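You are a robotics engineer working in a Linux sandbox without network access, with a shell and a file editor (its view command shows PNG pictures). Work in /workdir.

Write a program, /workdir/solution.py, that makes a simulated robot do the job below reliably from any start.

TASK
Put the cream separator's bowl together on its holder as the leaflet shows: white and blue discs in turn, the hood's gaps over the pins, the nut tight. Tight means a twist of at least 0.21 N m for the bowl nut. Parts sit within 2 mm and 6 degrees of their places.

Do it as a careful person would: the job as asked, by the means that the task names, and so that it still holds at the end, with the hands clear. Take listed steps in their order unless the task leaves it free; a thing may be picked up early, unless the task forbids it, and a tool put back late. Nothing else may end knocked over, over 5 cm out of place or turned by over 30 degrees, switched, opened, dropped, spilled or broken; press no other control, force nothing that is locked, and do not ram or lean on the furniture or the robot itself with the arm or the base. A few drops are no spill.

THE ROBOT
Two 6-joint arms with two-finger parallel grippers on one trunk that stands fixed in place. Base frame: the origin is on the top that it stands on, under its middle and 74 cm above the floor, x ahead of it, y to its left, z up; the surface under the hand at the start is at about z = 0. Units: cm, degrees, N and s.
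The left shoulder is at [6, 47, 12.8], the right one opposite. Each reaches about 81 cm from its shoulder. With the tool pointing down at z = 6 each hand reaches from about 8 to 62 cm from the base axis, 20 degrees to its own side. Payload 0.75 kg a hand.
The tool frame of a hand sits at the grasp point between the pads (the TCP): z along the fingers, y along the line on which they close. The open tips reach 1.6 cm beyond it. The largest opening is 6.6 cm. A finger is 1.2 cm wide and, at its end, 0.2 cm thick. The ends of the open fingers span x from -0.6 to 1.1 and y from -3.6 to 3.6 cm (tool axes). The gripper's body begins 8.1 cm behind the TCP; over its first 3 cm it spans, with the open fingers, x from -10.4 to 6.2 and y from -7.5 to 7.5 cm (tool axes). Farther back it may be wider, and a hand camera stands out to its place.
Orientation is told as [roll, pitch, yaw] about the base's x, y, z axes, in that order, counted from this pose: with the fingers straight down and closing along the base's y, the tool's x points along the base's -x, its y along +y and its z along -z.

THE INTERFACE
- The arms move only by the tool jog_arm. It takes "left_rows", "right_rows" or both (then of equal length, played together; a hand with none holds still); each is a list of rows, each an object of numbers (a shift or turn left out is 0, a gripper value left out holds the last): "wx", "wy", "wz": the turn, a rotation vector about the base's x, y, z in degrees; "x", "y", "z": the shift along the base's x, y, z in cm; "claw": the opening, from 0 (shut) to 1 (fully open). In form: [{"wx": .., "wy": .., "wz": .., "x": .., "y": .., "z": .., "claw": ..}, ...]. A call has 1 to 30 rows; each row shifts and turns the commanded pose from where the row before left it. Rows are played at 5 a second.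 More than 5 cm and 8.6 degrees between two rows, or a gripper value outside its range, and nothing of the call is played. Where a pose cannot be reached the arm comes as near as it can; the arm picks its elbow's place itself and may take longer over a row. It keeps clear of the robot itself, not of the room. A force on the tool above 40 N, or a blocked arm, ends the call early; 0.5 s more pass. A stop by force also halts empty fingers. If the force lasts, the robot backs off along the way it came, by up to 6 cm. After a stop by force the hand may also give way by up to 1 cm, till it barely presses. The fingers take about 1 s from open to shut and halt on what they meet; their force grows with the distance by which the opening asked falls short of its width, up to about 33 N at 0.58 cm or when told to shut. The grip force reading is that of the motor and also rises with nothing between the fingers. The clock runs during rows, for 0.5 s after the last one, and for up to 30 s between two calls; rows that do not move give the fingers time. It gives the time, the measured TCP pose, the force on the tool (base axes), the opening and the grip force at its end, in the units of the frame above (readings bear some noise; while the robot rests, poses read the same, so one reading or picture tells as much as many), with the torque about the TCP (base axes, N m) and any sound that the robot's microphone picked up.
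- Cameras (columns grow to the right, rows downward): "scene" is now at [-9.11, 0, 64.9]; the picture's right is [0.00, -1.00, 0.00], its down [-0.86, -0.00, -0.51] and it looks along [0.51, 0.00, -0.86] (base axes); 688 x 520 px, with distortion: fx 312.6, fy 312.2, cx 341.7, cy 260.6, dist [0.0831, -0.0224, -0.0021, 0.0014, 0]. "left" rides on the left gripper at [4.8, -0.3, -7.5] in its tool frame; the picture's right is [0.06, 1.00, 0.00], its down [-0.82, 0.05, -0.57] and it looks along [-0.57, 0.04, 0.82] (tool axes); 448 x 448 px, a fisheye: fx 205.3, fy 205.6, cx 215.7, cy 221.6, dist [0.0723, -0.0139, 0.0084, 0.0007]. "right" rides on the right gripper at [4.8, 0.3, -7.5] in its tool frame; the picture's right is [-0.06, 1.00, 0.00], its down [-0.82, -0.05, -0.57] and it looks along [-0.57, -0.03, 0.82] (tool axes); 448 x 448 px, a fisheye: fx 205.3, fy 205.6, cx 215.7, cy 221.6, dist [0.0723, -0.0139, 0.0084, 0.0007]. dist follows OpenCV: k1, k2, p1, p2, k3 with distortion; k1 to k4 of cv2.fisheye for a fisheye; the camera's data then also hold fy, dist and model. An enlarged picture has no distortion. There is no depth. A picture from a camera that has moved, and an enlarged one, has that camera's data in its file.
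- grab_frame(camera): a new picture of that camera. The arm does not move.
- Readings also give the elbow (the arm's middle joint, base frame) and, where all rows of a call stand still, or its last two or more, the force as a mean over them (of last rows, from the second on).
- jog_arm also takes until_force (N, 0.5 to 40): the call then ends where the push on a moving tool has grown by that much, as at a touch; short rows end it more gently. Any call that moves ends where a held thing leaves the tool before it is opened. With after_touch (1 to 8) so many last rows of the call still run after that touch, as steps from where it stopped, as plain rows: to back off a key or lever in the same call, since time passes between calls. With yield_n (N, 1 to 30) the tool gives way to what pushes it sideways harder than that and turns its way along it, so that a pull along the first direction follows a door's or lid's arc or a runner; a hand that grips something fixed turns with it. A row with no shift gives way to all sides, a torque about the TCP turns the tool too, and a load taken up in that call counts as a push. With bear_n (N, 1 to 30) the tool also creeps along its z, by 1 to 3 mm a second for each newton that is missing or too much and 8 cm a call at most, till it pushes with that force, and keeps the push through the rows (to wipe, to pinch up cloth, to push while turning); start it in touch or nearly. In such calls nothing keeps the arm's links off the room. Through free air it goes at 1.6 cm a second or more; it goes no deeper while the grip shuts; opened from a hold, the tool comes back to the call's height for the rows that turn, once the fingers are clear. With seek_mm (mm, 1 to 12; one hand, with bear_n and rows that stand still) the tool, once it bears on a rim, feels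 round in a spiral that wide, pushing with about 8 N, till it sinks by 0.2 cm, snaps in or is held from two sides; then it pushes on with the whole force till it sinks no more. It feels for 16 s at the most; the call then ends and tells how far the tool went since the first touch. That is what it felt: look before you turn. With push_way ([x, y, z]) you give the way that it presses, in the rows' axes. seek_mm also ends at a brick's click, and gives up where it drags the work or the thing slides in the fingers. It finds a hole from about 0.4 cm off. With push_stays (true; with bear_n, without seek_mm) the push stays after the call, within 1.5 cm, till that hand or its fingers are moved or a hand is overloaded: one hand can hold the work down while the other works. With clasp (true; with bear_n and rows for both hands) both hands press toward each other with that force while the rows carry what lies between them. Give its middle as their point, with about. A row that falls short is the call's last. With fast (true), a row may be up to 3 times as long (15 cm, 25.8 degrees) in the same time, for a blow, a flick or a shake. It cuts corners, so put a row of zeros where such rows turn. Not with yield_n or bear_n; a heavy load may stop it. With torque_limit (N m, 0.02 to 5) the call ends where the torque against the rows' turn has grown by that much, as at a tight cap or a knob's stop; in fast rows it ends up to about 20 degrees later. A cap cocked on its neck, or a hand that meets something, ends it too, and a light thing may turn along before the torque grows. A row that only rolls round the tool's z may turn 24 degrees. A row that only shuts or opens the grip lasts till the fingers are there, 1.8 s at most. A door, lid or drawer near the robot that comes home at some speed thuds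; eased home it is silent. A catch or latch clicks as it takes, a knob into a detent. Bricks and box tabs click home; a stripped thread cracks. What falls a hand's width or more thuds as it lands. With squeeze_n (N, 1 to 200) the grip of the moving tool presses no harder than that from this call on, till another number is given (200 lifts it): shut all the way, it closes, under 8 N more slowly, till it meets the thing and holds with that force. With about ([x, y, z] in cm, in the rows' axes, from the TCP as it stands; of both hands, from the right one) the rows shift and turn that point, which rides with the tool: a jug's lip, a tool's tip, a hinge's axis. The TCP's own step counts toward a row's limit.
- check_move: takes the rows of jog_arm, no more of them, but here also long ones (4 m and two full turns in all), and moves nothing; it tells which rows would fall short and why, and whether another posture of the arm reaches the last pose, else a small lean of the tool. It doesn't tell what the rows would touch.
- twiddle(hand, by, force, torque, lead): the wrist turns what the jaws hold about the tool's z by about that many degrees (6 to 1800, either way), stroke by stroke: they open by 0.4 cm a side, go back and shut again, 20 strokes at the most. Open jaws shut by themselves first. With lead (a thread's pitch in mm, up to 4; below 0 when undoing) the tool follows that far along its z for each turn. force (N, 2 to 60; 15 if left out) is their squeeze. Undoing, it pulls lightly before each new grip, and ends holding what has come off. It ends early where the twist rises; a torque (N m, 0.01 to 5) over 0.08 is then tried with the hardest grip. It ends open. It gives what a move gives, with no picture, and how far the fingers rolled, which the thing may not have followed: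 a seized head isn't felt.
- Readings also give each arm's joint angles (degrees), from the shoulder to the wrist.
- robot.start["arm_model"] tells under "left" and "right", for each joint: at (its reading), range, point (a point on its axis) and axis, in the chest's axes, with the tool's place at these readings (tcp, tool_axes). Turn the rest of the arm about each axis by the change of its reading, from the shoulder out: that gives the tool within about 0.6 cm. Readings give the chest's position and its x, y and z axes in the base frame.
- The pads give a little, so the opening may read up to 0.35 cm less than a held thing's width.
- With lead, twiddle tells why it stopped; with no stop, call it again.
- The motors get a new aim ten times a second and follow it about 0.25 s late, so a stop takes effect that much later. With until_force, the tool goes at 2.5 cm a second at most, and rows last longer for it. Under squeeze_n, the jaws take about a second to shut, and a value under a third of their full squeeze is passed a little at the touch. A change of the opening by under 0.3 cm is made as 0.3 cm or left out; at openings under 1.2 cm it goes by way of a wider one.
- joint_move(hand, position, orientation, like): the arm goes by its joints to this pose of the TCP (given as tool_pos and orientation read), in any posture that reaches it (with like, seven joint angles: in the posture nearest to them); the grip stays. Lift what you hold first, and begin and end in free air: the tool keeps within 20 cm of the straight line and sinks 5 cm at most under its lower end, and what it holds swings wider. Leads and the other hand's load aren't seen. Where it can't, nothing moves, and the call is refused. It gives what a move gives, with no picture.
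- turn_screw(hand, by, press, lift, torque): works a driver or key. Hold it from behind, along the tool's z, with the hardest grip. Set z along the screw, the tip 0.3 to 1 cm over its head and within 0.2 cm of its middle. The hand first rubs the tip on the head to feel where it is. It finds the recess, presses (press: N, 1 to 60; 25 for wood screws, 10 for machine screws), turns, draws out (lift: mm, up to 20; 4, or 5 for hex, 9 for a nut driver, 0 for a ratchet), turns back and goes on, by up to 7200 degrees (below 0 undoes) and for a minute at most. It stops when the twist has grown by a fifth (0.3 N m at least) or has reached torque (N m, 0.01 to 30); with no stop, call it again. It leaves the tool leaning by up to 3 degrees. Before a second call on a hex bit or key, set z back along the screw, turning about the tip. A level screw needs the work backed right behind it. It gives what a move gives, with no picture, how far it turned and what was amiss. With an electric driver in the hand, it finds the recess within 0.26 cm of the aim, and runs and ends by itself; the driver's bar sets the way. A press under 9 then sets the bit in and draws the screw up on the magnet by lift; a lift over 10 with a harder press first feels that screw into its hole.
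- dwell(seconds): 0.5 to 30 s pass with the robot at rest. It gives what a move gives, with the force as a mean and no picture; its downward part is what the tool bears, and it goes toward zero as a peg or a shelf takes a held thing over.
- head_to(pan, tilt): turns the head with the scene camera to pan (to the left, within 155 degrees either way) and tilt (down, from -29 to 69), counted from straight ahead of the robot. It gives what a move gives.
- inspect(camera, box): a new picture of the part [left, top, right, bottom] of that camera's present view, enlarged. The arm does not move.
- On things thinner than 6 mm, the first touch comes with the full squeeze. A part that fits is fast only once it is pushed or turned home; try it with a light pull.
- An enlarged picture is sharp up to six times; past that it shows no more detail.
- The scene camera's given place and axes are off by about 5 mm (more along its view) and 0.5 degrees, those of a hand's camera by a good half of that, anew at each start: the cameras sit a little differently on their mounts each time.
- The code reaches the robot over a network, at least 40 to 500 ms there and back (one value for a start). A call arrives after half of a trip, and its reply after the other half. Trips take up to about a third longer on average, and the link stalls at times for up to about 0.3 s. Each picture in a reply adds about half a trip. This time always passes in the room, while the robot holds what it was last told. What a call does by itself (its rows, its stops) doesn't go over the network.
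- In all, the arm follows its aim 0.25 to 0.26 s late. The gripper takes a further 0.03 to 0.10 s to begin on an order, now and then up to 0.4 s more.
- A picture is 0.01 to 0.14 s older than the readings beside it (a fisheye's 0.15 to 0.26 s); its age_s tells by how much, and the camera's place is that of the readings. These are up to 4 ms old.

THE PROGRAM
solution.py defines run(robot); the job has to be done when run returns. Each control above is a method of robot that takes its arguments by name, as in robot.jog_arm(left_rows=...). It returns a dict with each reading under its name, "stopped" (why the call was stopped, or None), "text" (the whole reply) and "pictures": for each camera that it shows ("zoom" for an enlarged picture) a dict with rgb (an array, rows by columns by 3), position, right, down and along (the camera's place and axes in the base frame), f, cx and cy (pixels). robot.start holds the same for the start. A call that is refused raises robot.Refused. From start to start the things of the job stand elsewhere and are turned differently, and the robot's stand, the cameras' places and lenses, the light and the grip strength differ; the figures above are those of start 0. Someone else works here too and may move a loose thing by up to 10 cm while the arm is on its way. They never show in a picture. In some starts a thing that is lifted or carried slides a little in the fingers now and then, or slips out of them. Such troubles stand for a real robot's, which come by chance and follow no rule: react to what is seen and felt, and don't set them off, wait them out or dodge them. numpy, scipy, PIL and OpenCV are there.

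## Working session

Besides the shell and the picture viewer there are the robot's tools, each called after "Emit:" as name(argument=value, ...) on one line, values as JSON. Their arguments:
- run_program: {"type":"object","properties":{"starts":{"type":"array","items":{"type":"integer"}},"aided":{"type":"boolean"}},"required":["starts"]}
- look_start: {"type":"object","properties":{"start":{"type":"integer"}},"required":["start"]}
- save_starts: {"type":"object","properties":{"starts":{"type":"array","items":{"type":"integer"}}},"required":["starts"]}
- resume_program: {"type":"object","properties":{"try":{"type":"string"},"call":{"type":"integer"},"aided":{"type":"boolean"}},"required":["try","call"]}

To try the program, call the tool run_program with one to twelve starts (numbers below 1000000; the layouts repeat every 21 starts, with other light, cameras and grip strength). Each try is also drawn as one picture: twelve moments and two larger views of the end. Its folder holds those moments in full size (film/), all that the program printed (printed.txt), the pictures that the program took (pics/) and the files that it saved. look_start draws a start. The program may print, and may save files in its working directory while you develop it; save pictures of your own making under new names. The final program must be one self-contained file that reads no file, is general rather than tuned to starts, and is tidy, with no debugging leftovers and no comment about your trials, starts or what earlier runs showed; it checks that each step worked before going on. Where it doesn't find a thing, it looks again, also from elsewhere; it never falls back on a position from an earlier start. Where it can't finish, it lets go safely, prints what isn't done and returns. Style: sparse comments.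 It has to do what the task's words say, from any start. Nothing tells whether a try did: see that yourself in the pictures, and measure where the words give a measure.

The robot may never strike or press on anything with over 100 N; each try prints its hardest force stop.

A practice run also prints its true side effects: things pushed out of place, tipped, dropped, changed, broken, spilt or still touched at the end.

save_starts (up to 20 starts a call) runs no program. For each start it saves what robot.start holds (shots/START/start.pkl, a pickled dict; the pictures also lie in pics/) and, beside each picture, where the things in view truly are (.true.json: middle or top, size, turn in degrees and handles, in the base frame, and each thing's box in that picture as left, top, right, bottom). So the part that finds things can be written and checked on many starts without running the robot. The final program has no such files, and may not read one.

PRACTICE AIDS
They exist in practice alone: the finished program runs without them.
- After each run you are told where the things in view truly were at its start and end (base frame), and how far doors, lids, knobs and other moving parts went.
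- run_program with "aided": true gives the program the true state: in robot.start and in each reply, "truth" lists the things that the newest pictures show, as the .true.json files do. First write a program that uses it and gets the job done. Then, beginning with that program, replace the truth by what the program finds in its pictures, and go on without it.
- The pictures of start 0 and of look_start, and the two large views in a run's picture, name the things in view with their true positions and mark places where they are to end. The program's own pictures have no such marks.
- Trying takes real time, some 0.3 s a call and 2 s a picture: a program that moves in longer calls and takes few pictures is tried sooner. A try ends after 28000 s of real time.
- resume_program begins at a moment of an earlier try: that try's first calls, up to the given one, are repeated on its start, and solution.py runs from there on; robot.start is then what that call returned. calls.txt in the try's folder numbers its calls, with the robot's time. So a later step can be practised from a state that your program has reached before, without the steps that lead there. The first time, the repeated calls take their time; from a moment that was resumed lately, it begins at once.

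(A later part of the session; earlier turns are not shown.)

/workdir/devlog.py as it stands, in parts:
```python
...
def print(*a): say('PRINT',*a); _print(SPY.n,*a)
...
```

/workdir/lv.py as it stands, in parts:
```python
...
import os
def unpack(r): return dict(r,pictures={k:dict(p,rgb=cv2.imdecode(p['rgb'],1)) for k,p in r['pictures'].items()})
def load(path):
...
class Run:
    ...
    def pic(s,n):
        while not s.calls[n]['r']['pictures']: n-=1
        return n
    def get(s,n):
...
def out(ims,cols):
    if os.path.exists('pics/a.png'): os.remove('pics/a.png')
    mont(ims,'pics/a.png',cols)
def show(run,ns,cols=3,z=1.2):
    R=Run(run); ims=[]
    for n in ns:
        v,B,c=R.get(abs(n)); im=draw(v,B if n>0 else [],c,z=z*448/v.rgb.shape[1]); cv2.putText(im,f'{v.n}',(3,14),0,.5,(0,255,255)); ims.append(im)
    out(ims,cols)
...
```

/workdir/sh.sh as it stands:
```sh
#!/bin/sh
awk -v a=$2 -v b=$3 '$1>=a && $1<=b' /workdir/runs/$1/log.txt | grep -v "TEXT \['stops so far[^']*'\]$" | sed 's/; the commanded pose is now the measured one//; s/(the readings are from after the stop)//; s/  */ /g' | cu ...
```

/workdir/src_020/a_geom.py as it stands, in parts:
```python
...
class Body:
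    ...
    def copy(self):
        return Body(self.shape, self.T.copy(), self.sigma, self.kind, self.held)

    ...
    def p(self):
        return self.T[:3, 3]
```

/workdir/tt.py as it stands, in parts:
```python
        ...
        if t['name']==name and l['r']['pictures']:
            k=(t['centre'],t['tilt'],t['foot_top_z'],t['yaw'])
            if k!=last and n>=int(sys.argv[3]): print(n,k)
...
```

View /workdir/runs/020_start70/film.png

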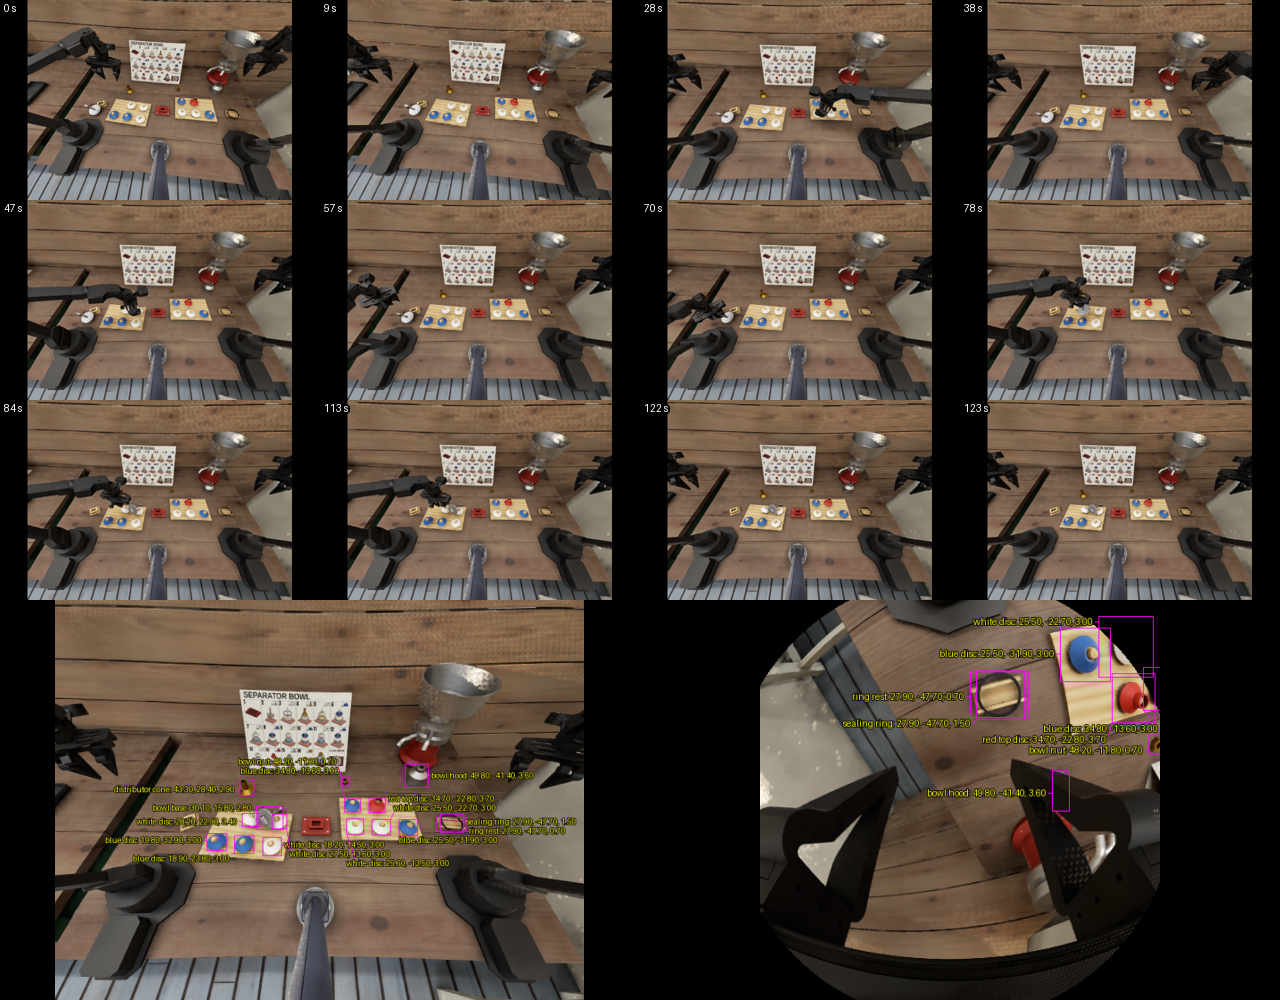

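```bash
cd /workdir && cat > t45.py <<'E'
from lv import *
run=sys.argv[1]; R=Run(run); ims=[]
for n in map(int,sys.argv[3:]):
    n=R.pic(n); r=unpack(R.calls[n]['r']); p=list(r['pictures'].values())[0]; im=p['rgb'].copy(); t=[t for t in r['truth'] if t['name']==sys.argv[2]]
    print(n,R.calls[n]['k'],[{k:v for k,v in x.items() if k in('centre','yaw','tilt','box','foot_top_z')} for x in t])
    im=cv2.resize(im,None,fx=520/im.shape[0],fy=520/im.shape[0]); im=np.pad(im,((0,0),(0,688-im.shape[1]),(0,0))) if im.shape[1]<688 else im[:,:688]
    cv2.putText(im,str(n),(3,14),0,.5,(0,255,255)); ims.append(im[...,::-1].copy())
out(ims,3)
E
python3 t45.py 020_start58 "bowl base" 49 54 63 66 70 97; cat mont.py; sed -n 5,30p dev.py
```

```text
49 {'camera': 'left'} [{'centre': [27.7, 40.8, 2.4], 'yaw': -57.0, 'tilt': 110, 'foot_top_z': [-3.7, 8.5]}]
54 {'camera': 'left'} [{'centre': [27.7, 40.8, 2.4], 'yaw': -57.0, 'tilt': 110, 'foot_top_z': [-3.7, 8.5]}]
63 {'camera': 'scene', 'box': [0, 277, 250, 488]} [{'centre': [27.7, 40.8, 2.4], 'yaw': -57.0, 'tilt': 110, 'foot_top_z': [-3.7, 8.5]}]
66 {'camera': 'scene', 'box': [0, 171, 267, 321]} [{'centre': [27.7, 40.8, 2.4], 'yaw': -57.0, 'tilt': 110, 'foot_top_z': [-3.7, 8.5]}]
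70 {'camera': 'left', 'box': [302, 172, 448, 317]} [{'centre': [27.7, 40.8, 2.4], 'yaw': -57.0, 'tilt': 110, 'foot_top_z': [-3.7, 8.5]}]
97 {'camera': 'left', 'box': [302, 168, 448, 313]} [{'centre': [27.7, 40.8, 2.4], 'yaw': -57.0, 'tilt': 110, 'foot_top_z': [-3.7, 8.5]}]
import sys, cv2, numpy as np
def mont(files, out, cols=2, w=None, label=True):
    ims=[]
    for f in files:
        im=cv2.imread(f) if isinstance(f,str) else f
        if w: im=cv2.resize(im,(w,int(im.shape[0]*w/im.shape[1])),interpolation=cv2.INTER_AREA if w<im.shape[1] else cv2.INTER_CUBIC)
        if label and isinstance(f,str): 
            im=im.copy(); cv2.putText(im,f.split('/')[-1][:-4],(3,14),0,0.5,(0,255,255),1)
        ims.append(im)
    H=max(i.shape[0] for i in ims); W=max(i.shape[1] for i in ims)
    rows=(len(ims)+cols-1)//cols
    o=np.zeros((rows*H,cols*W,3),np.uint8)
    for k,i in enumerate(ims):
        o[k//cols*H:k//cols*H+i.shape[0],k%cols*W:k%cols*W+i.shape[1]]=i
    cv2.imwrite(out,o)
if __name__=='__main__':
    mont(sys.argv[4:],sys.argv[1],int(sys.argv[2]),int(sys.argv[3]) or None)
def draw(v,bodies,cover=(),z=2,gamma=.8,crop=None):
    im=cv2.resize((255*(v.rgb[...,::-1]/255.)**gamma).astype(np.uint8),None,fx=z,fy=z,interpolation=cv2.INTER_CUBIC)
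    al=[]
    for b in bodies:
        X,D,E=v.outline(b,[*bodies,*cover])
        if not len(X): continue
        uv=v.project(apply(v.place(b),X)); al.append(uv)
        for u in uv: cv2.circle(im,tuple(np.round(((u+.5)*z-.5)*8).astype(int)),6,(255,0,255) if b.held else (0,255,0),-1,cv2.LINE_AA,3)
    if crop is not None:
        c=(v.project(np.array(crop[0],float))*z).astype(int); h=crop[1]
        im=cv2.getRectSubPix(im,(2*h,2*h),(float(c[0]),float(c[1])))
    return im
def ori(o): return Rotation.from_euler('xyz',o,degrees=True).as_matrix()@np.diag([-1.,1,-1])
def shapefit(make,p0,obs,sig,reaches=(5,4,3,3,2,2,2),free=None):
    """obs: list of (view, fn(shape)->(bodies, index of body, camera sigma, cover))"""
    p=np.array(p0,float)
    for reach in reaches:
        A=np.diag(1/np.array(sig)**2); B=-A@(p-p0)
        for v,bodies,idx,cam,cover in obs:
            for i in idx: bodies[i].shape=make(p)
            fit(v,bodies,cam,cover,(reach,reach))
            for i in idx:
                b=bodies[i]; T=v.place(b); eye=apply(inv(T),v.T[:3,3])
                X,D,E=v.outline(b,[*bodies,*cover])
                if len(X)<5: continue
                uv,n=v.normals(T,X,D); off,st=v.crossings(uv,n,reach)
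```

View /workdir/pics/a.png

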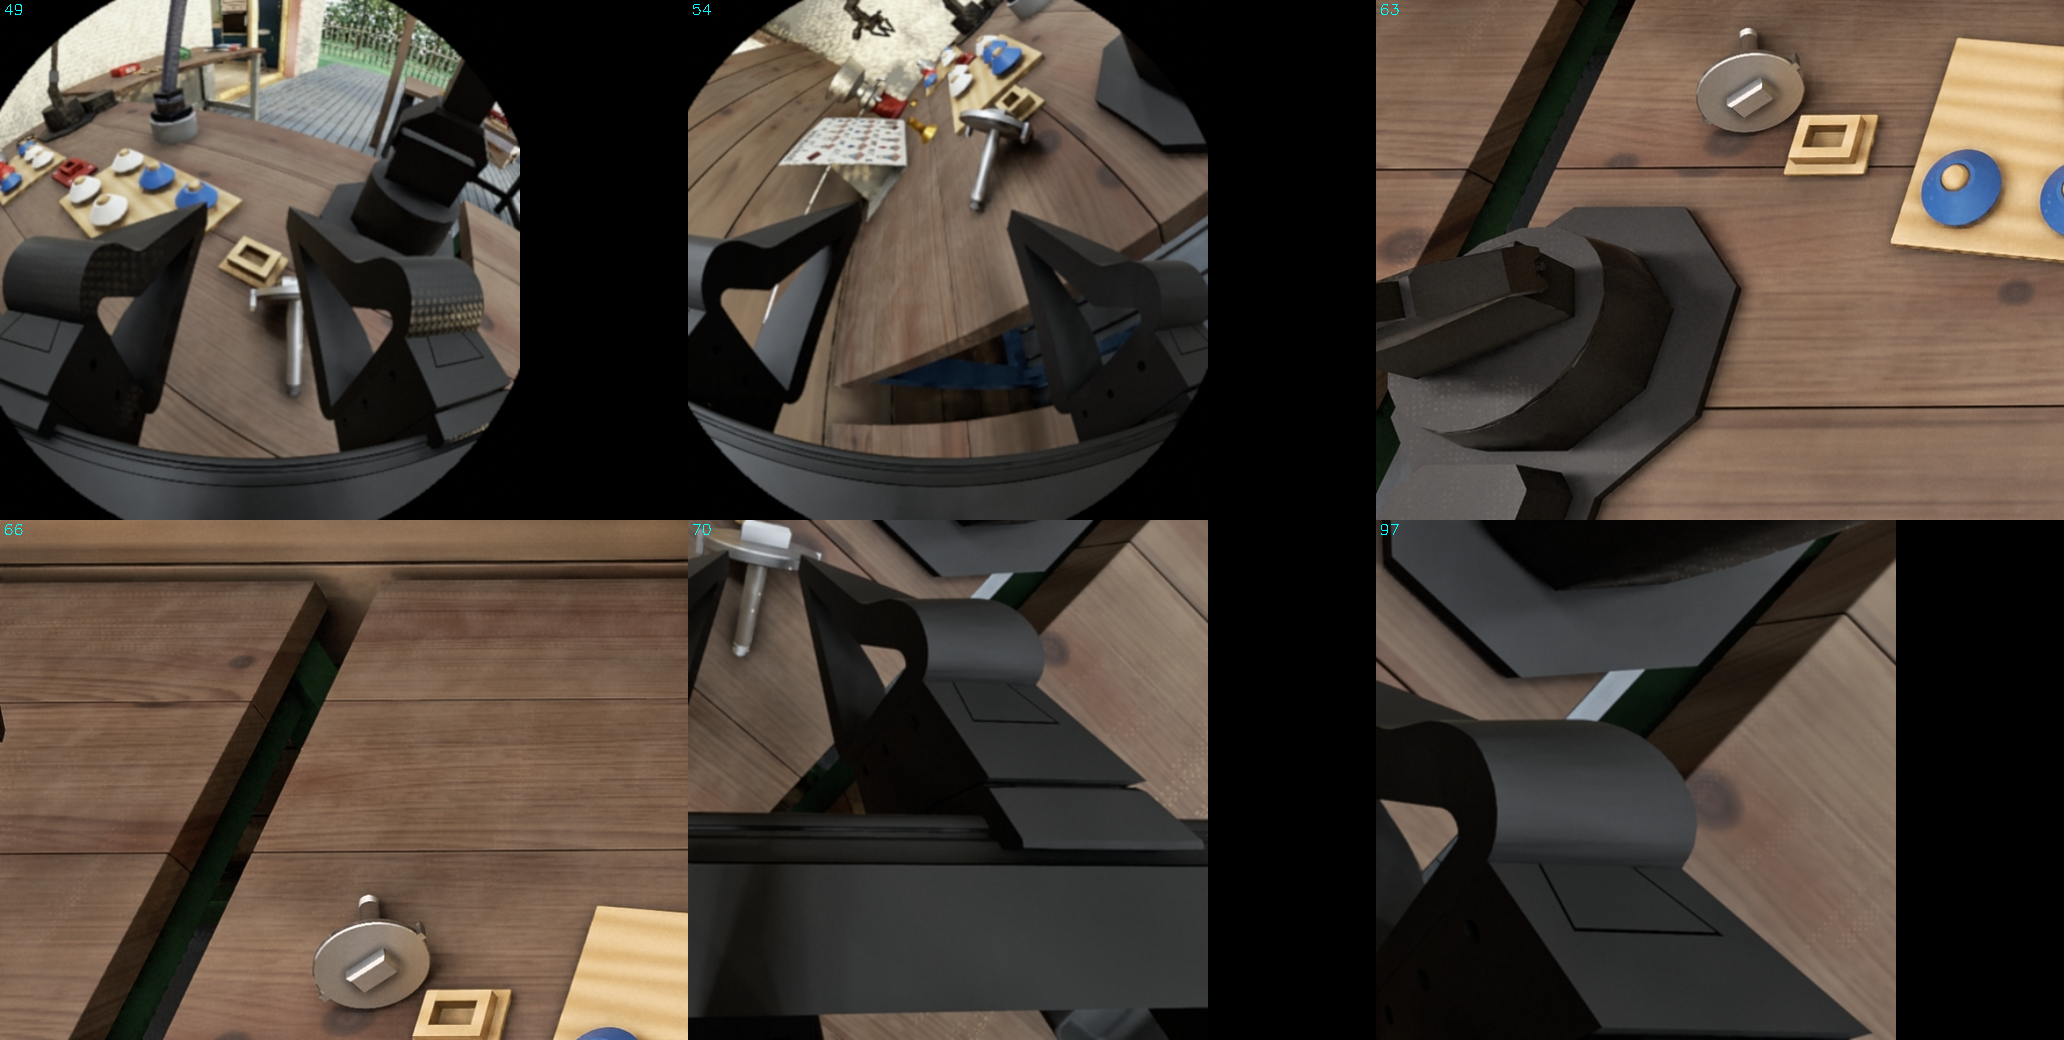

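```bash
cd /workdir && ./sh.sh 020_start69 39 135 210 | grep -v "TEXT\|claw\|CHECK\|unreach" | head -50; echo; ./sh.sh 020_start69 225 325 210 | grep -v "TEXT\|CHECK\|unreach" | head -70
```

```text
39 85s PRINT Setback: FAULT dropped base at [32.44 2.71 8.8 ]
44 88s PRINT Setback: the base is not in its seat
48 120s grip base left twist 8 lean 25
51 123s sight 2.5 base s0.53 L0.60 [40.74 15.34 2.71] y-18 t44.0 true [34.1, 1.8, 5.3] err [10.3 14.03 1.22] y-58 t0
51 123s grip base None
51 123s picked 3.49 None
51 123s PRINT Setback: the base lies out of reach
63 166s survey 0 [21.29 -9.59 0. ] ring 0.87 [ 24.1 -53.7 1.2] t0 cone 0.72 [36.8 14.8 -0.3] t0 hood 0.68 [ 43.4 -31.3 0.2] t1 nut 0.92 [ 3.3 -18.7 0.1] t0 base 0.55 [34.3 2.1 -0.4] t0 15
64 166s grip base right twist 10 lean 15
68 178s sight 2.5 base s0.77 L0.64 [33.49 2.25 0.15] y-59 t0.8 true [34.1, 1.8, 5.3] err [-0.63 0.53 0.15] y-58 t0
69 178s grip base right twist 9 lean 15
73 217s sight 0.8 base s0.72 L0.67 [33.54 2.58 0.11] y-59 t1.1 true [34.1, 1.8, 5.3] err [-0.59 0.89 0.11] y-58 t0
78 224s picked 1.27 ('base s0.75 L0.69 [33.45 2.35 3.67] y-59 t1.7 true [34.1, 1.7, 8.9] err [-0.62 0.8 0.07] y-58 t1', array([1.45, 0.04, 6.25]))
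81 232s watch#80 seen 86 sup 0.72 jump 0.1 [-0.06 0.07 -0. ] | held base s0.78 L0.73 [21.07 -9.58 4.22] y-90 t0.2 true [21.2, -10.1, 9.3] err [-0.12 0.51 0.22] y-89 t1
86 242s watch#86 seen 96 sup 0.70 jump 0.1 [-0.04 0.07 0.02] | held base s0.80 L0.73 [21.37 -9.69 3.21] y-90 t0.2 true [21.5, -10.2, 8.4] err [-0.12 0.52 0.11] y-89 t0
88 245s watch#88 seen 98 sup 0.78 jump 0.1 [-0.05 0.08 0.02] | held base s0.80 L0.75 [21.34 -9.63 3.23] y-90 t0.1 true [21.4, -10.1, 8.4] err [-0.06 0.48 0.13] y-89 t0
90 249s watch#90 seen 120 sup 0.68 jump 0.1 [-0.02 0.04 0.01] | held base s0.76 L0.78 [21.46 -9.44 1.54] y-91 t0.4 true [21.5, -9.9, 6.7] err [-0.06 0.49 0.14] y-90 t0
90 249s lowered to 1.00 (0, 0, 0): 1.54 [-0.7, -2.6, 12.4]
94 256s watch#94 seen 98 sup 0.67 jump 0.1 [-0.15 0.08 -0.26]
95 256s seated True base s0.69 L0.69 [21.37 -9.49 1.3 ] y-91 t0.6 true [21.5, -9.9, 6.7] err [-0.18 0.42 -0.1 ] y-90 t0 sup 0.725130890052356
96 256s grip ring right twist 0 lean 0
99 270s sight 2.5 ring s0.77 L0.81 [ 24.64 -54. 1.4 ] y0 t0.8 true [23.8, -54.1, 1.5] err [0.84 0.1 0.1 ] y-96 t0
100 270s grip ring right twist 1 lean 0
103 278s sight 0.8 ring s0.64 L0.76 [ 24.76 -53.82 1.37] y-0 t0.9 true [23.8, -54.1, 1.5] err [0.96 0.28 0.07] y-96 t0
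107 288s picked 5.55 ('ring s0.75 L0.94 [ 24.72 -53.81 5.47] y-0 t2.4 true [23.9, -54.1, 5.5] err [0.83 0.3 0.16] y-97 t0', array([ 0.09, -0. , 1.51]))
110 301s watch#110 seen 272 sup 0.60 jump 0.3 [-0.15 0.12 -0.01] | held ring s0.88 L0.90 [21.08 -9.33 13.51] y88 t0.9 true [21.4, -9.7, 13.5] err [-0.32 0.36 0.21] y-8 t2
112 304s watch#112 seen 284 sup 0.61 jump 0.3 [-0.15 0.1 -0.01] | held ring s0.91 L0.91 [21.29 -9.46 12.92] y88 t1.1 true [21.6, -9.8, 12.8] err [-0.3 0.34 0.32] y-8 t2
114 307s watch#114 seen 393 sup 0.62 jump 0.2 [-0.04 -0.01 -0.08] | held ring s0.83 L0.82 [21.35 -9.6 4.78] y88 t1.7 true [21.6, -9.9, 4.7] err [-0.25 0.3 0.28] y-8 t1
114 307s lowered to 4.90 0: 4.78 [0.3, 0.9, 3.0]
115 307s watch#115 seen 393 sup 0.59 jump 0.2 [-0.04 -0.02 -0.08] | held ring s0.81 L0.80 [21.34 -9.62 4.77] y88 t1.9 true [21.6, -10.0, 4.7] err [-0.25 0.38 0.27] y-8 t1
120 316s watch#120 seen 389 sup 0.60 jump 0.2 [-0.05 0.01 -0.04] | held ring s0.76 L0.82 [21.39 -9.62 4.9 ] y88 t1.9 true [21.6, -10.0, 4.8] err [-0.22 0.38 0.3 ] y-8 t2
123 320s watch#123 seen 391 sup 0.61 jump 0.2 [-0.04 -0. -0.05] | held ring s0.81 L0.81 [21.32 -9.63 4.8 ] y88 t2.1 true [21.5, -10.0, 4.7] err [-0.19 0.37 0.3 ] y-8 t0
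126 325s watch#126 seen 388 sup 0.64 jump 0.2 [-0.03 0.03 -0.11] | held ring s0.82 L0.88 [21.24 -9.53 4.81] y88 t2.0 true [21.5, -9.9, 4.8] err [-0.25 0.37 0.21] y-8 t2
130 331s watch#130 seen 394 sup 0.60 jump 0.2 [-0.04 0. -0.08] | held ring s0.76 L0.84 [21.24 -9.58 4.96] y88 t0.3 true [21.5, -9.9, 4.9] err [-0.26 0.32 0.26] y-8 t1
132 334s watch#132 seen 418 sup 0.62 jump 0.1 [-0.02 -0.01 -0.03] | held ring s0.78 L0.23 [21.24 -9.77 3.58] y88 t0.4 true [21.4, -10.1, 3.6] err [-0.16 0.33 0.18] y-11 t2
132 334s lowered to 3.60 (0, 0, 0): None [0.6, 1.7, 7.1]
132 334s PRINT Setback: the ring does not show in the fingers

229 513s grip white disc left twist 5 lean 20
231 523s sight 2.5 white disc s0.42 L0.57 [27.18 0.11 2.58] y0 t3.1 true [27.8, -0.7, 2.0] err [-0.65 0.86 1.58] y-149 t180
233 523s grip white disc left twist 6 lean 20
235 527s sight 2.5 white disc s0.67 L0.71 [27.26 -0.02 2.64] y0 t0.7 true [27.8, -0.7, 2.0] err [-0.54 0.69 1.64] y-149 t180
236 527s grip white disc left twist 6 lean 20
240 536s sight 0.8 white disc s0.50 L0.41 [27.26 -0.03 2.68] y0 t0.8 true [27.8, -0.7, 2.0] err [-0.52 0.66 1.68] y-149 t180
243 541s claw 0.0 5.92 10.9
245 543s picked 5.92 ('white disc s0.53 L0.47 [27.51 -0.5 6.17] y-0 t9.3 true [27.7, -0.7, 6.1] err [-0.26 0.35 1.06] y-150 t179', array([-0.03, 0.06, 1.94]))
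254 559s claw 6.6 6.6 0.1
255 561s put back [27.26 -0.03 2.68] 1
255 561s PRINT Setback: the white disc needs another grip
257 564s claw 6.6 6.6 0.0
260 565s grip white disc left twist 0 lean 20
262 571s sight 2.5 white disc s0.99 L0.92 [24.85 13.56 1.7 ] y0 t0.1 true [25.5, 12.8, 3.0] err [-0.65 0.76 -0.3 ] y-84 t0
263 571s grip white disc left twist 11 lean 20
269 581s sight 0.8 white disc s0.75 L0.75 [24.76 13.54 1.74] y0 t0.2 true [25.5, 12.8, 3.0] err [-0.73 0.74 -0.26] y-84 t0
270 584s claw 0.0 5.83 11.4
272 586s picked 5.83 ('white disc s0.76 L0.72 [24.89 13.53 5.79] y0 t0.1 true [25.5, 12.8, 7.1] err [-0.61 0.74 -0.31] y-84 t0', array([-0.01, 0.01, 1.12]))
274 593s watch#274 seen 311 sup 0.77 jump 0.1 [ 0. 0.04 -0.05] | held white disc s0.81 L0.72 [21.06 -9.64 13.41] y-25 t0.4 true [21.3, -10.0, 14.5] err [-0.25 0.35 -0.09] y-109 t0
276 595s watch#276 seen 291 sup 0.79 jump 0.0 [ 0.01 0.03 -0.04] | held white disc s0.77 L0.72 [21.25 -9.62 12.45] y-25 t0.5 true [21.5, -10.0, 13.5] err [-0.26 0.38 -0.05] y-110 t0
278 599s watch#278 seen 414 sup 0.62 jump 0.1 [ 0.08 -0.01 -0. ] | held white disc s0.84 L0.76 [21.25 -9.58 4.86] y-25 t1.4 true [21.5, -10.0, 5.8] err [-0.23 0.4 0.06] y-110 t1
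278 599s lowered to 4.88 (0, 0, 0): 4.86 [-1.1, 1.5, 4.1]
280 602s claw 6.6 6.6 0.0
282 605s watch#282 seen 279 sup 0.72 jump 0.1 [-0.02 0.06 0.05]
282 605s seated True white disc s0.92 L0.92 [21.26 -9.51 4.4 ] y-25 t4.4 true [21.5, -10.1, 5.3] err [-0.27 0.66 0.1 ] y-109 t0 sup 0.8734177215189873
283 605s grip blue disc left twist -20 lean 20
285 614s sight 2.5 blue disc s0.91 L0.92 [14.82 21.77 1.39] y-1 t0.4 true [15.4, 21.0, 3.0] err [-0.58 0.77 -0.61] y-84 t0
286 614s grip blue disc left twist -19 lean 20
289 622s sight 0.8 blue disc s0.76 L0.76 [14.75 21.85 1.57] y-1 t0.4 true [15.4, 21.0, 3.0] err [-0.66 0.84 -0.43] y-84 t0
292 628s claw 0.0 5.89 10.5
294 630s picked 5.89 ('blue disc s0.89 L0.79 [14.81 21.75 5.45] y-1 t0.2 true [15.4, 21.0, 7.0] err [-0.59 0.76 -0.55] y-84 t0', array([0.37, 0. , 1.32]))
296 637s watch#296 seen 276 sup 0.80 jump 0.1 [ 0.03 0.03 -0.04] | held blue disc s0.81 L0.73 [21.3 -9.51 13.28] y15 t0.5 true [21.5, -9.9, 14.4] err [-0.21 0.38 -0.12] y-68 t1
301 645s watch#301 seen 270 sup 0.82 jump 0.0 [ 0. 0.04 -0.04] | held blue disc s0.80 L0.73 [21.33 -9.64 12.39] y14 t0.2 true [21.5, -10.0, 13.5] err [-0.17 0.36 -0.11] y-68 t0
303 649s watch#303 seen 397 sup 0.67 jump 0.1 [ 0.08 0.01 -0.02] | held blue disc s0.84 L0.81 [21.43 -9.68 5.46] y14 t0.7 true [21.7, -10.1, 6.5] err [-0.26 0.41 -0.04] y-68 t0
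303 649s lowered to 5.22 (0, 0, 0): 5.46 [1.0, -1.6, 2.4]
305 652s claw 6.6 6.6 0.0
307 654s watch#307 seen 259 sup 0.75 jump 0.1 [-0.03 0.09 -0.01]
307 654s seated True blue disc s0.86 L0.86 [21.36 -9.67 4.62] y14 t0.6 true [21.6, -10.1, 5.6] err [-0.23 0.42 0.02] y-68 t0 sup 0.8955223880597015
311 654s grip white disc left twist -24 lean 20
313 665s sight 2.5 white disc s0.63 L0.56 [26.86 0.16 2.56] y0 t0.7 true [27.3, -0.4, 2.0] err [-0.43 0.56 1.56] y-153 t180
315 665s grip white disc left twist -24 lean 20
319 676s sight 0.8 white disc s0.42 L0.36 [26.79 0.2 2.61] y0 t0.7 true [27.3, -0.4, 2.0] err [-0.5 0.59 1.61] y-153 t180
319 676s picked 6.6 None
319 676s PRINT Setback: the white disc is not where it was seen
321 679s claw 6.6 6.6 0.0
323 681s grip white disc right twist 2 lean 20
```

```bash
cd /workdir && ./sh.sh 020_start67 128 215 200 | grep -v "TEXT\|claw\|CHECK\|unreach" | head -44; echo; ./sh.sh 020_start66 237 290 200 | grep -v "TEXT\|claw\|CHECK\|unreach" | head -24
```

```text
128 270s PRINT Setback: FAULT flipped cone at [44. 18. 6.89]
133 275s PRINT Setback: the cone is not in its seat
136 294s grip cone left twist -0 lean 0
139 305s sight 2.5 cone s0.48 L0.59 [43.49 20.32 3.29] y-1 t128.4 true [43.1, 19.4, 2.9] err [ 0.4 3.15 -1.38] y-46 t180
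140 305s grip cone left twist 115 lean -45
143 324s sight 2.5 cone s0.78 L0.67 [43.45 18.85 4.68] y12 t101.0 true [43.1, 19.4, 2.9] err [-0.02 2.23 1.24] y-46 t180
144 324s grip cone left twist -45 lean 30
147 354s sight 2.5 cone s0.43 L0.31 [43.49 19.5 3.75] y-2 t96.6 true [43.1, 19.4, 2.9] err [ 0.88 -2.69 0.52] y-46 t180
148 354s grip cone left twist -44 lean 0
150 389s sight 2.5 cone s0.40 L0.36 [43.49 20.33 2.73] y-3 t127.4 true [43.1, 19.4, 2.9] err [ 0.42 3.19 -1.9 ] y-46 t180
151 389s grip cone left twist -45 lean 45
153 400s sight 2.5 cone s0.67 L0.68 [43.46 20.38 3.03] y-2 t126.2 true [43.1, 19.4, 2.9] err [ 0.38 3.28 -1.56] y-46 t180
154 400s grip cone left twist -45 lean 45
160 416s sight 0.8 cone s0.39 L0.40 [42.88 20.07 4.78] y-7 t126.6 true [43.1, 19.4, 2.9] err [ 0.68 -1.43 0.18] y-46 t180
160 416s picked 6.56 None
160 416s PRINT Setback: the fingers do not come round the cone
164 431s grip cone left twist -94 lean -45
166 436s sight 2.5 cone s0.49 L0.48 [41.86 19.61 4.29] y1 t82.8 true [43.1, 19.4, 2.9] err [ 0.32 -2.15 1.74] y-46 t180
167 436s grip cone left twist -19 lean 0
170 454s sight 2.5 cone s0.26 L0.25 [43.62 20.23 2.82] y-3 t129.4 true [43.1, 19.4, 2.9] err [ 0.56 3.03 -1.89] y-46 t180
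171 454s grip cone left twist 115 lean -45
174 492s sight 2.5 cone s0.45 L0.56 [43.36 18.93 4.65] y-2 t96.7 true [43.1, 19.4, 2.9] err [-0.03 2.34 1.42] y-46 t180
175 492s grip cone left twist -47 lean 30
178 526s sight 2.5 cone s0.32 L0.34 [43.19 19.63 3.88] y2 t92.3 true [43.1, 19.4, 2.9] err [ 0.61 -2.57 0.86] y-46 t180
179 526s grip cone left twist -43 lean 0
181 544s sight 2.5 cone s0.34 L0.30 [43.5 20.07 3.96] y-4 t127.3 true [43.1, 19.4, 2.9] err [ 0.44 2.94 -0.67] y-46 t180
182 544s grip cone left twist -44 lean 45
184 561s sight 2.5 cone s0.69 L0.71 [43.51 20.42 2.47] y-5 t128.8 true [43.1, 19.4, 2.9] err [ 0.47 3.24 -2.22] y-46 t180
184 561s picked 6.56 None
184 561s PRINT Setback: the hand does not come to rest over the cone
188 584s grip cone left twist 115 lean -45
191 596s sight 2.5 cone s0.39 L0.42 [43.45 18.29 4.87] y-2 t103.5 true [43.1, 19.4, 2.9] err [0.3 1.66 1.31] y-46 t180
192 596s grip cone left twist 128 lean -30
194 620s sight 2.5 cone s0.38 L0.39 [43.51 18.64 3.42] y9 t115.5 true [43.1, 19.4, 2.9] err [ 0.53 -3.33 -0.71] y-46 t180
195 620s grip cone left twist -50 lean -15
198 644s sight 2.5 cone s0.41 L0.45 [44.25 20.21 3.18] y9 t114.4 true [43.1, 19.4, 2.9] err [ 2.81 2.8 -0.9 ] y-46 t180
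199 644s grip cone left twist 85 lean -30
202 667s sight 2.5 cone s0.27 L0.20 [43.82 19.85 4.93] y-2 t129.8 true [43.1, 19.4, 2.9] err [-0.77 -1.16 0.2 ] y-46 t180
203 667s grip cone left twist -84 lean -45
206 698s sight 2.5 cone s0.67 L0.70 [43.72 19.65 4.83] y-5 t100.7 true [43.1, 19.4, 2.9] err [-1.38 -1.7 1.4 ] y-46 t180
207 698s grip cone left twist -100 lean -15
209 711s sight 2.5 cone s0.38 L0.28 [44.12 20.23 2.67] y-1 t121.7 true [43.1, 19.4, 2.9] err [ 2.62 2.65 -1.73] y-46 t180
209 711s picked 4.45 None
209 711s PRINT Setback: the hand does not come to rest over the cone

237 524s PRINT Setback: FAULT flipped blue disc at [20. 27. 10.63]
242 530s PRINT Setback: the blue disc is not in its seat
245 538s grip blue disc left twist -102 lean -45
247 543s sight 2.5 blue disc s0.85 L0.91 [13.55 27.74 1.47] y0 t14.0 true [14.1, 28.4, 1.0] err [-0.77 -0.76 1.44] y-77 t180
248 543s grip blue disc left twist -21 lean 0
250 558s sight 2.5 blue disc s0.74 L0.58 [13.97 28. 1.94] y119 t178.8 true [14.1, 28.4, 1.0] err [-0.12 -0.41 -0.06] y-77 t180
251 558s grip blue disc left twist -43 lean -45
253 570s sight 2.5 blue disc s0.87 L0.92 [14.07 28.05 1.26] y-0 t16.2 true [14.1, 28.4, 1.0] err [-0.19 -0.58 1.22] y-77 t180
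254 570s grip blue disc left twist -43 lean -10
256 575s sight 2.5 blue disc s0.82 L0.85 [14.04 28.02 1.82] y39 t176.8 true [14.1, 28.4, 1.0] err [-0.08 -0.33 -0.18] y-77 t180
257 575s grip blue disc left twist -43 lean -45
259 583s sight 2.5 blue disc s0.88 L0.92 [14.08 28.07 1.17] y1 t19.3 true [14.1, 28.4, 1.0] err [-0.17 -0.63 1.11] y-77 t180
260 583s grip blue disc left twist -43 lean -10
262 590s sight 2.5 blue disc s0.84 L0.88 [14.08 28.07 1.77] y96 t177.2 true [14.1, 28.4, 1.0] err [-0.06 -0.29 -0.23] y-77 t180
262 590s picked 6.6 None
262 590s PRINT Setback: the hand does not come to rest over the blue disc
266 600s grip blue disc left twist -103 lean -45
268 606s sight 2.5 blue disc s0.85 L0.91 [13.58 27.78 1.53] y0 t9.9 true [14.1, 28.4, 1.0] err [-0.69 -0.66 1.52] y-77 t180
269 606s grip blue disc left twist -22 lean 0
271 618s sight 2.5 blue disc s0.70 L0.57 [14.02 28.08 2.01] y20 t178.8 true [14.1, 28.4, 1.0] err [-0.08 -0.34 0.01] y-77 t180
272 618s grip blue disc left twist -43 lean -45
274 634s sight 2.5 blue disc s0.89 L0.92 [14.03 28.04 1.3 ] y0 t15.3 true [14.1, 28.4, 1.0] err [-0.24 -0.56 1.27] y-77 t180
275 634s grip blue disc left twist -43 lean -10
277 644s sight 2.5 blue disc s0.85 L0.83 [14.04 28.03 1.85] y-157 t178.8 true [14.1, 28.4, 1.0] err [-0.08 -0.37 -0.15] y-77 t180
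```

```bash
cd /workdir && ./sh.sh 020_start61 160 185 200 | grep -v "CHECK\|unreach" | head -14; echo; ./sh.sh 020_start68 158 175 200 | grep -v "CHECK\|unreach" | head -12; echo;  ./sh.sh 020_start68 372 425 200 | grep -v "claw\|CHECK\|unreach" | head -32;  ./sh.sh 020_start68 520 545 200 | grep -v "CHECK\|unreach" | head -32
```

```text
160 355s grip blue disc right twist 2 lean 20
163 360s sight 0.8 blue disc s0.79 L0.75 [ 32.33 -17.64 2.19] y0 t0.8 true [31.9, -16.9, 3.0] err [ 0.43 -0.73 0.19] y-88 t0
166 366s claw 0.0 5.92 11.0
168 368s picked 5.92 ('blue disc s0.79 L0.84 [ 32.45 -17.71 6.43] y0 t0.7 true [32.1, -17.0, 7.3] err [ 0.35 -0.7 0.13] y-89 t1', array([ 0.25, -0.01, 1.23]))
169 368s spot (array([ 17. , -21. , 10.63]), 143, array([86., 11.]), True, array([-88, 0]))
172 389s TEXT ['stops so far: 1, the hardest at 43 N', 'stopped in row 5 (right hand): the force on the tool passed its limit at 43 N ']
172 389s PRINT Setback: the right arm was stopped: stopped in row 5 (right hand): the force on the tool passed its limit at 43 N 
178 407s watch#178 seen 320 sup 0.57 jump 0.1 [-0.03 0.06 -0.01] | held blue disc s0.85 L0.80 [26.96 -5.34 13.86] y13 t4.6 true [26.3, -4.9, 14.7] err [ 0.64 -0.52 0.15] y-76 t5
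183 414s watch#183 seen 299 sup 0.62 jump 0.1 [-0.02 0.06 -0.08] | held blue disc s0.77 L0.79 [26.97 -5.54 12.17] y13 t0.2 true [26.3, -5.0, 13.1] err [ 0.67 -0.54 0.07] y-76 t0

161 371s claw 0.0 5.86 11.2
163 373s picked 5.86 ('blue disc s0.88 L0.90 [24.35 16.85 5.95] y-0 t0.5 true [24.0, 16.9, 7.1] err [ 0.36 -0.04 -0.15] y-102 t0', array([ 0.33, -0. , 1.29]))
164 373s spot (array([17. , 15. , 10.63]), -169, array([80., 4.]), True, array([-88, 0]))
167 397s TEXT ['stops so far: 1, the hardest at 40 N', 'stopped in row 5 (left hand): the force on the tool passed its limit at 40 N ']
167 397s PRINT Setback: the left arm was stopped: stopped in row 5 (left hand): the force on the tool passed its limit at 40 N 
174 418s watch#174 seen 316 sup 0.83 jump 0.1 [ 0.03 -0.1 -0.15] | held blue disc s0.88 L0.85 [27. -5.21 13.54] y7 t1.3 true [26.6, -5.1, 14.6] err [ 0.41 -0.13 -0.06] y-100 t2

375 825s sight 2.5 hood s0.81 L0.77 [ 45.6 -54.58 -0.04] y-47 t0.2 true [45.6, -54.2, 3.6] err [ 0.01 -0.37 -0.04] y134 t0
376 825s grip hood right twist -19 lean 30
382 837s sight 0.8 hood s0.68 L0.67 [ 45.62 -54.64 -0.07] y-47 t0.3 true [45.6, -54.2, 3.6] err [ 0.03 -0.43 -0.07] y134 t0
384 842s TEXT ['stops so far: 1, the hardest at 40 N', 'stopped in row 6 (right hand): the held thing left the tool']
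384 842s picked 0.0 ('hood s0.00 L0.00 [ 45.56 -54.54 3.9 ] y-47 t0.5 true [45.6, -54.2, 3.6] err [-0.02 -0.34 3.9 ] y134 t0', array([ 3.21, -0.08, 6.84]))
384 842s PRINT Setback: the right arm was stopped: stopped in row 6 (right hand): the held thing left the tool
389 848s PRINT Setback: the hood is not in its seat
392 880s grip hood right twist -19 lean 30
395 884s sight 2.5 hood s0.21 L0.76 [ 45.47 -54.47 -0.13] y-128 t1.5 true [45.5, -54.0, 3.6] err [ 0.06 -0.49 -0.13] y136 t0
396 884s grip hood right twist -19 lean 30
402 924s sight 0.8 hood s0.69 L0.68 [ 45.52 -54.48 -0.05] y-127 t0.4 true [45.5, -54.0, 3.6] err [ 0.04 -0.46 -0.05] y136 t0
407 930s picked 3.54 ('hood s0.79 L0.74 [ 45.55 -54.32 3.81] y-128 t0.2 true [45.5, -53.9, 7.5] err [ 0.04 -0.4 -0.09] y136 t0', array([ 3.34, -0.01, 6.89]))
408 937s TEXT ['heard: thud', 'stops so far: 1, the hardest at 40 N', 'stopped in row 10 (right hand): the held thing left the tool']
408 937s PRINT Setback: the right arm was stopped: stopped in row 10 (right hand): the held thing left the tool
413 942s PRINT Setback: the hood is not in its seat
416 975s grip hood right twist -25 lean 20
419 980s sight 2.5 hood s0.20 L0.82 [ 42.61 -56.79 0.19] y-49 t3.0 true [42.3, -56.5, 3.6] err [ 0.12 -0.29 0.19] y131 t0
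420 980s grip hood right twist -25 lean 20
424 1012s sight 0.8 hood s0.78 L0.73 [ 42.34 -56.9 -0.04] y-49 t0.3 true [42.3, -56.5, 3.6] err [ 0.04 -0.39 -0.04] y131 t0
520 1195s roll -300 twist 140 4.78 [-4.4, -9.3, -1.5] [0.08, -0.04, -0.12]
521 1195s watch#521 seen 238 sup 0.77 jump 0.2 [ 0.28 0.01 -0.08]
522 1195s nut nut s0.93 L0.79 [26.92 -5.27 11.41] y-125 t0.9 true [26.5, -5.0, 12.1] err [ 0.43 -0.27 -0.04] y115 t0
524 1198s watch#524 seen 247 sup 0.73 jump 0.1 [0.23 0. 0.02]
524 1198s nut nut s0.78 L0.78 [26.89 -5.2 11.45] y-124 t1.0 true [26.5, -5.0, 12.1] err [ 0.4 -0.2 -0. ] y115 t0
526 1202s claw 0 2.98 12.6
528 1215s roll 302 twist -159 2.98 [-3.0, -6.7, 0.2] [-0.06, -0.06, 0.11]
530 1217s claw 4.8 4.77 0.1
532 1226s roll -300 twist 140 4.8 [-2.3, -6.7, -1.3] [0.17, -0.02, -0.14]
533 1226s watch#533 seen 249 sup 0.43 jump 0.2 [ 0.52 -0.04 0.3 ]
533 1226s nut nut s0.35 L0.28 [26.54 -5.06 11.73] y-71 t0.0 true [24.9, -5.1, 12.2] err [1.64 0.04 0.18] y176 t9
533 1226s PRINT Setback: the nut does not show on the spindle
535 1233s claw 4.8 4.78 0.5
538 1237s watch#538 seen 239 sup 0.73 jump 0.1 [ 0.21 -0.03 -0.03]
539 1237s nut nut s0.91 L0.80 [26.91 -5.29 11.34] y-64 t0.4 true [26.5, -5.0, 12.0] err [ 0.41 -0.29 -0.01] y176 t0
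```

```bash
cd /workdir && python3 - <<'E'
from lv import *
R=Run('020_start68')
for n in list(range(520,540)):
    c=R.calls[n]; r=c['r']
    if c['name']=='jog_arm': print(n,len(c['k'].get('right_rows',[])),r['right_tool_pos'],r['right_orientation'],r['right_joint angles'],r['right_wrist_force'],r['right_opening'])
for run,side,ns in(('020_start68','left',range(164,169)),('020_start61','right',range(169,174))):
    R=Run(run)
    for n in ns:
        c=R.calls[n]; r=c['r']
        if c['name']=='jog_arm': print(n,len(c['k'].get(side+'_rows',[])),r[side+'_tool_pos'],r[side+'_orientation'],r[side+'_joint angles'],r[side+'_wrist_force'],r[side+'_wrist_torque'],r[side+'_elbow'])
show('020_start68',[-521,-524,-533,-538],4,1)
E
```

```text
520 6 [26.09, -5.57, 13.86] [1.1, 0.1, -156.5] [64.5, 21.7, 0.0, 77.2, -0.9, 81.7, -138.9] [-4.4, -9.3, -1.5] 4.78
523 3 [26.24, -5.14, 13.42] [0.3, -0.3, -155.1] [64.2, 22.5, 0.0, 76.7, -0.1, 81.1, -140.7] [-3.5, -7.5, -1.9] 4.78
525 1 [26.26, -5.13, 13.43] [0.3, -0.2, -155.1] [64.2, 22.5, 0.0, 76.7, -0.1, 81.1, -140.7] [-0.4, -1.1, 0.0] 4.78
526 2 [26.24, -5.22, 13.44] [0.5, -0.3, -155.1] [64.3, 22.5, 0.0, 76.7, -0.2, 81.3, -140.7] [1.3, 2.2, 0.1] 2.98
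527 30 [26.41, -5.53, 13.41] [1.0, -1.3, -46.3] [64.5, 21.4, 0.0, 78.5, -1.5, 79.6, 110.9] [-3.0, -9.1, -0.3] 2.98
528 6 [26.11, -5.47, 13.41] [0.8, -0.9, -96.3] [64.6, 22.0, 0.0, 77.7, -1.1, 80.9, 161.0] [-3.0, -6.7, 0.2] 2.98
529 1 [26.04, -5.44, 13.4] [1.4, -1.1, -96.2] [65.0, 22.0, 0.0, 77.6, -1.7, 80.9, 161.4] [0.5, 0.6, 0.8] 2.98
530 2 [26.1, -5.41, 13.4] [1.5, -1.0, -96.2] [65.0, 22.0, 0.0, 77.7, -1.8, 80.7, 161.4] [2.6, 5.2, 0.9] 4.77
531 30 [26.08, -5.77, 13.62] [0.2, 0.3, 153.4] [64.2, 21.1, 0.0, 78.5, -0.4, 80.5, -89.1] [-4.4, -8.1, -1.9] 4.77
532 6 [26.19, -5.59, 13.8] [0.8, 0.3, -156.8] [64.4, 21.5, 0.0, 77.5, -0.9, 81.2, -138.7] [-2.3, -6.7, -1.3] 4.8
534 1 [26.23, -5.49, 13.79] [0.8, 0.5, -156.6] [64.4, 21.7, 0.0, 77.4, -0.9, 81.1, -138.8] [2.9, 7.2, 1.6] 4.78
535 2 [26.23, -5.49, 13.79] [0.8, 0.5, -156.6] [64.4, 21.6, 0.0, 77.4, -0.9, 81.1, -138.8] [1.9, 5.5, 0.5] 4.78
536 3 [26.17, -5.6, 14.23] [1.0, 0.1, -156.6] [64.4, 21.6, 0.0, 76.7, -0.9, 82.3, -138.9] [-0.4, 1.4, -4.4] 4.78
537 4 [26.16, -5.0, 16.75] [0.3, -0.7, -160.9] [64.2, 22.2, 0.0, 70.9, 0.3, 87.6, -134.9] [-4.6, -9.0, -3.0] 4.77
165 30 [19.38, 15.37, 16.23] [0.8, 53.8, 177.2] [95.1, -2.4, 0.0, 122.4, -57.3, 73.8, -63.8] [-0.6, -6.6, 0.1] [0.11, 0.03, 0.09] [5.6, 42.3, 42.99]
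166 22 [16.78, 14.6, 13.83] [41.2, 88.5, 160.7] [86.3, 0.0, 0.0, 162.4, -153.0, 73.1, -7.0] [-1.1, -0.4, 4.6] [0.2, 0.02, 0.06] [6.4, 40.99, 42.8]
167 5 [16.62, 14.67, 11.66] [88.6, 88.7, -152.2] [86.7, 9.6, 0.0, 162.7, -153.9, 83.0, -2.1] [-1.2, 2.4, 6.6] [1.71, 0.91, 0.03] [6.59, 36.21, 41.41]
168 1 [16.55, 14.61, 11.68] [78.5, 88.5, -162.6] [86.5, 9.1, 0.0, 162.7, -154.4, 82.3, -2.1] [0.3, 0.5, -2.5] [0.15, 0.12, -0.1] [6.61, 36.4, 41.51]
170 30 [20.59, -17.22, 16.56] [-12.9, 57.5, 152.5] [93.5, 3.4, 0.0, 117.5, -55.3, 86.1, -47.9] [-0.3, 6.8, -0.8] [-0.1, 0.04, -0.08] [5.5, -39.29, 42.4]
171 21 [14.71, -18.82, 13.41] [-74.7, 84.0, 142.7] [114.0, 3.7, 0.0, 157.5, -102.3, 84.2, -12.7] [0.4, 2.2, 3.4] [-0.12, 0.06, 0.07] [2.8, -39.82, 42.41]
172 5 [14.37, -18.83, 11.22] [-83.4, 84.6, 134.2] [115.0, 11.9, 0.0, 157.4, -102.4, 87.1, -5.1] [-1.8, 0.4, -1.2] [-0.2, 0.28, -0.03] [0.9, -36.1, 40.91]
173 1 [14.38, -18.81, 11.28] [-83.9, 84.2, 133.7] [115.0, 11.8, 0.0, 157.4, -102.4, 87.1, -4.9] [-1.1, 3.2, -3.7] [-0.08, -0.04, 0.03] [0.99, -36.21, 41.0]
```

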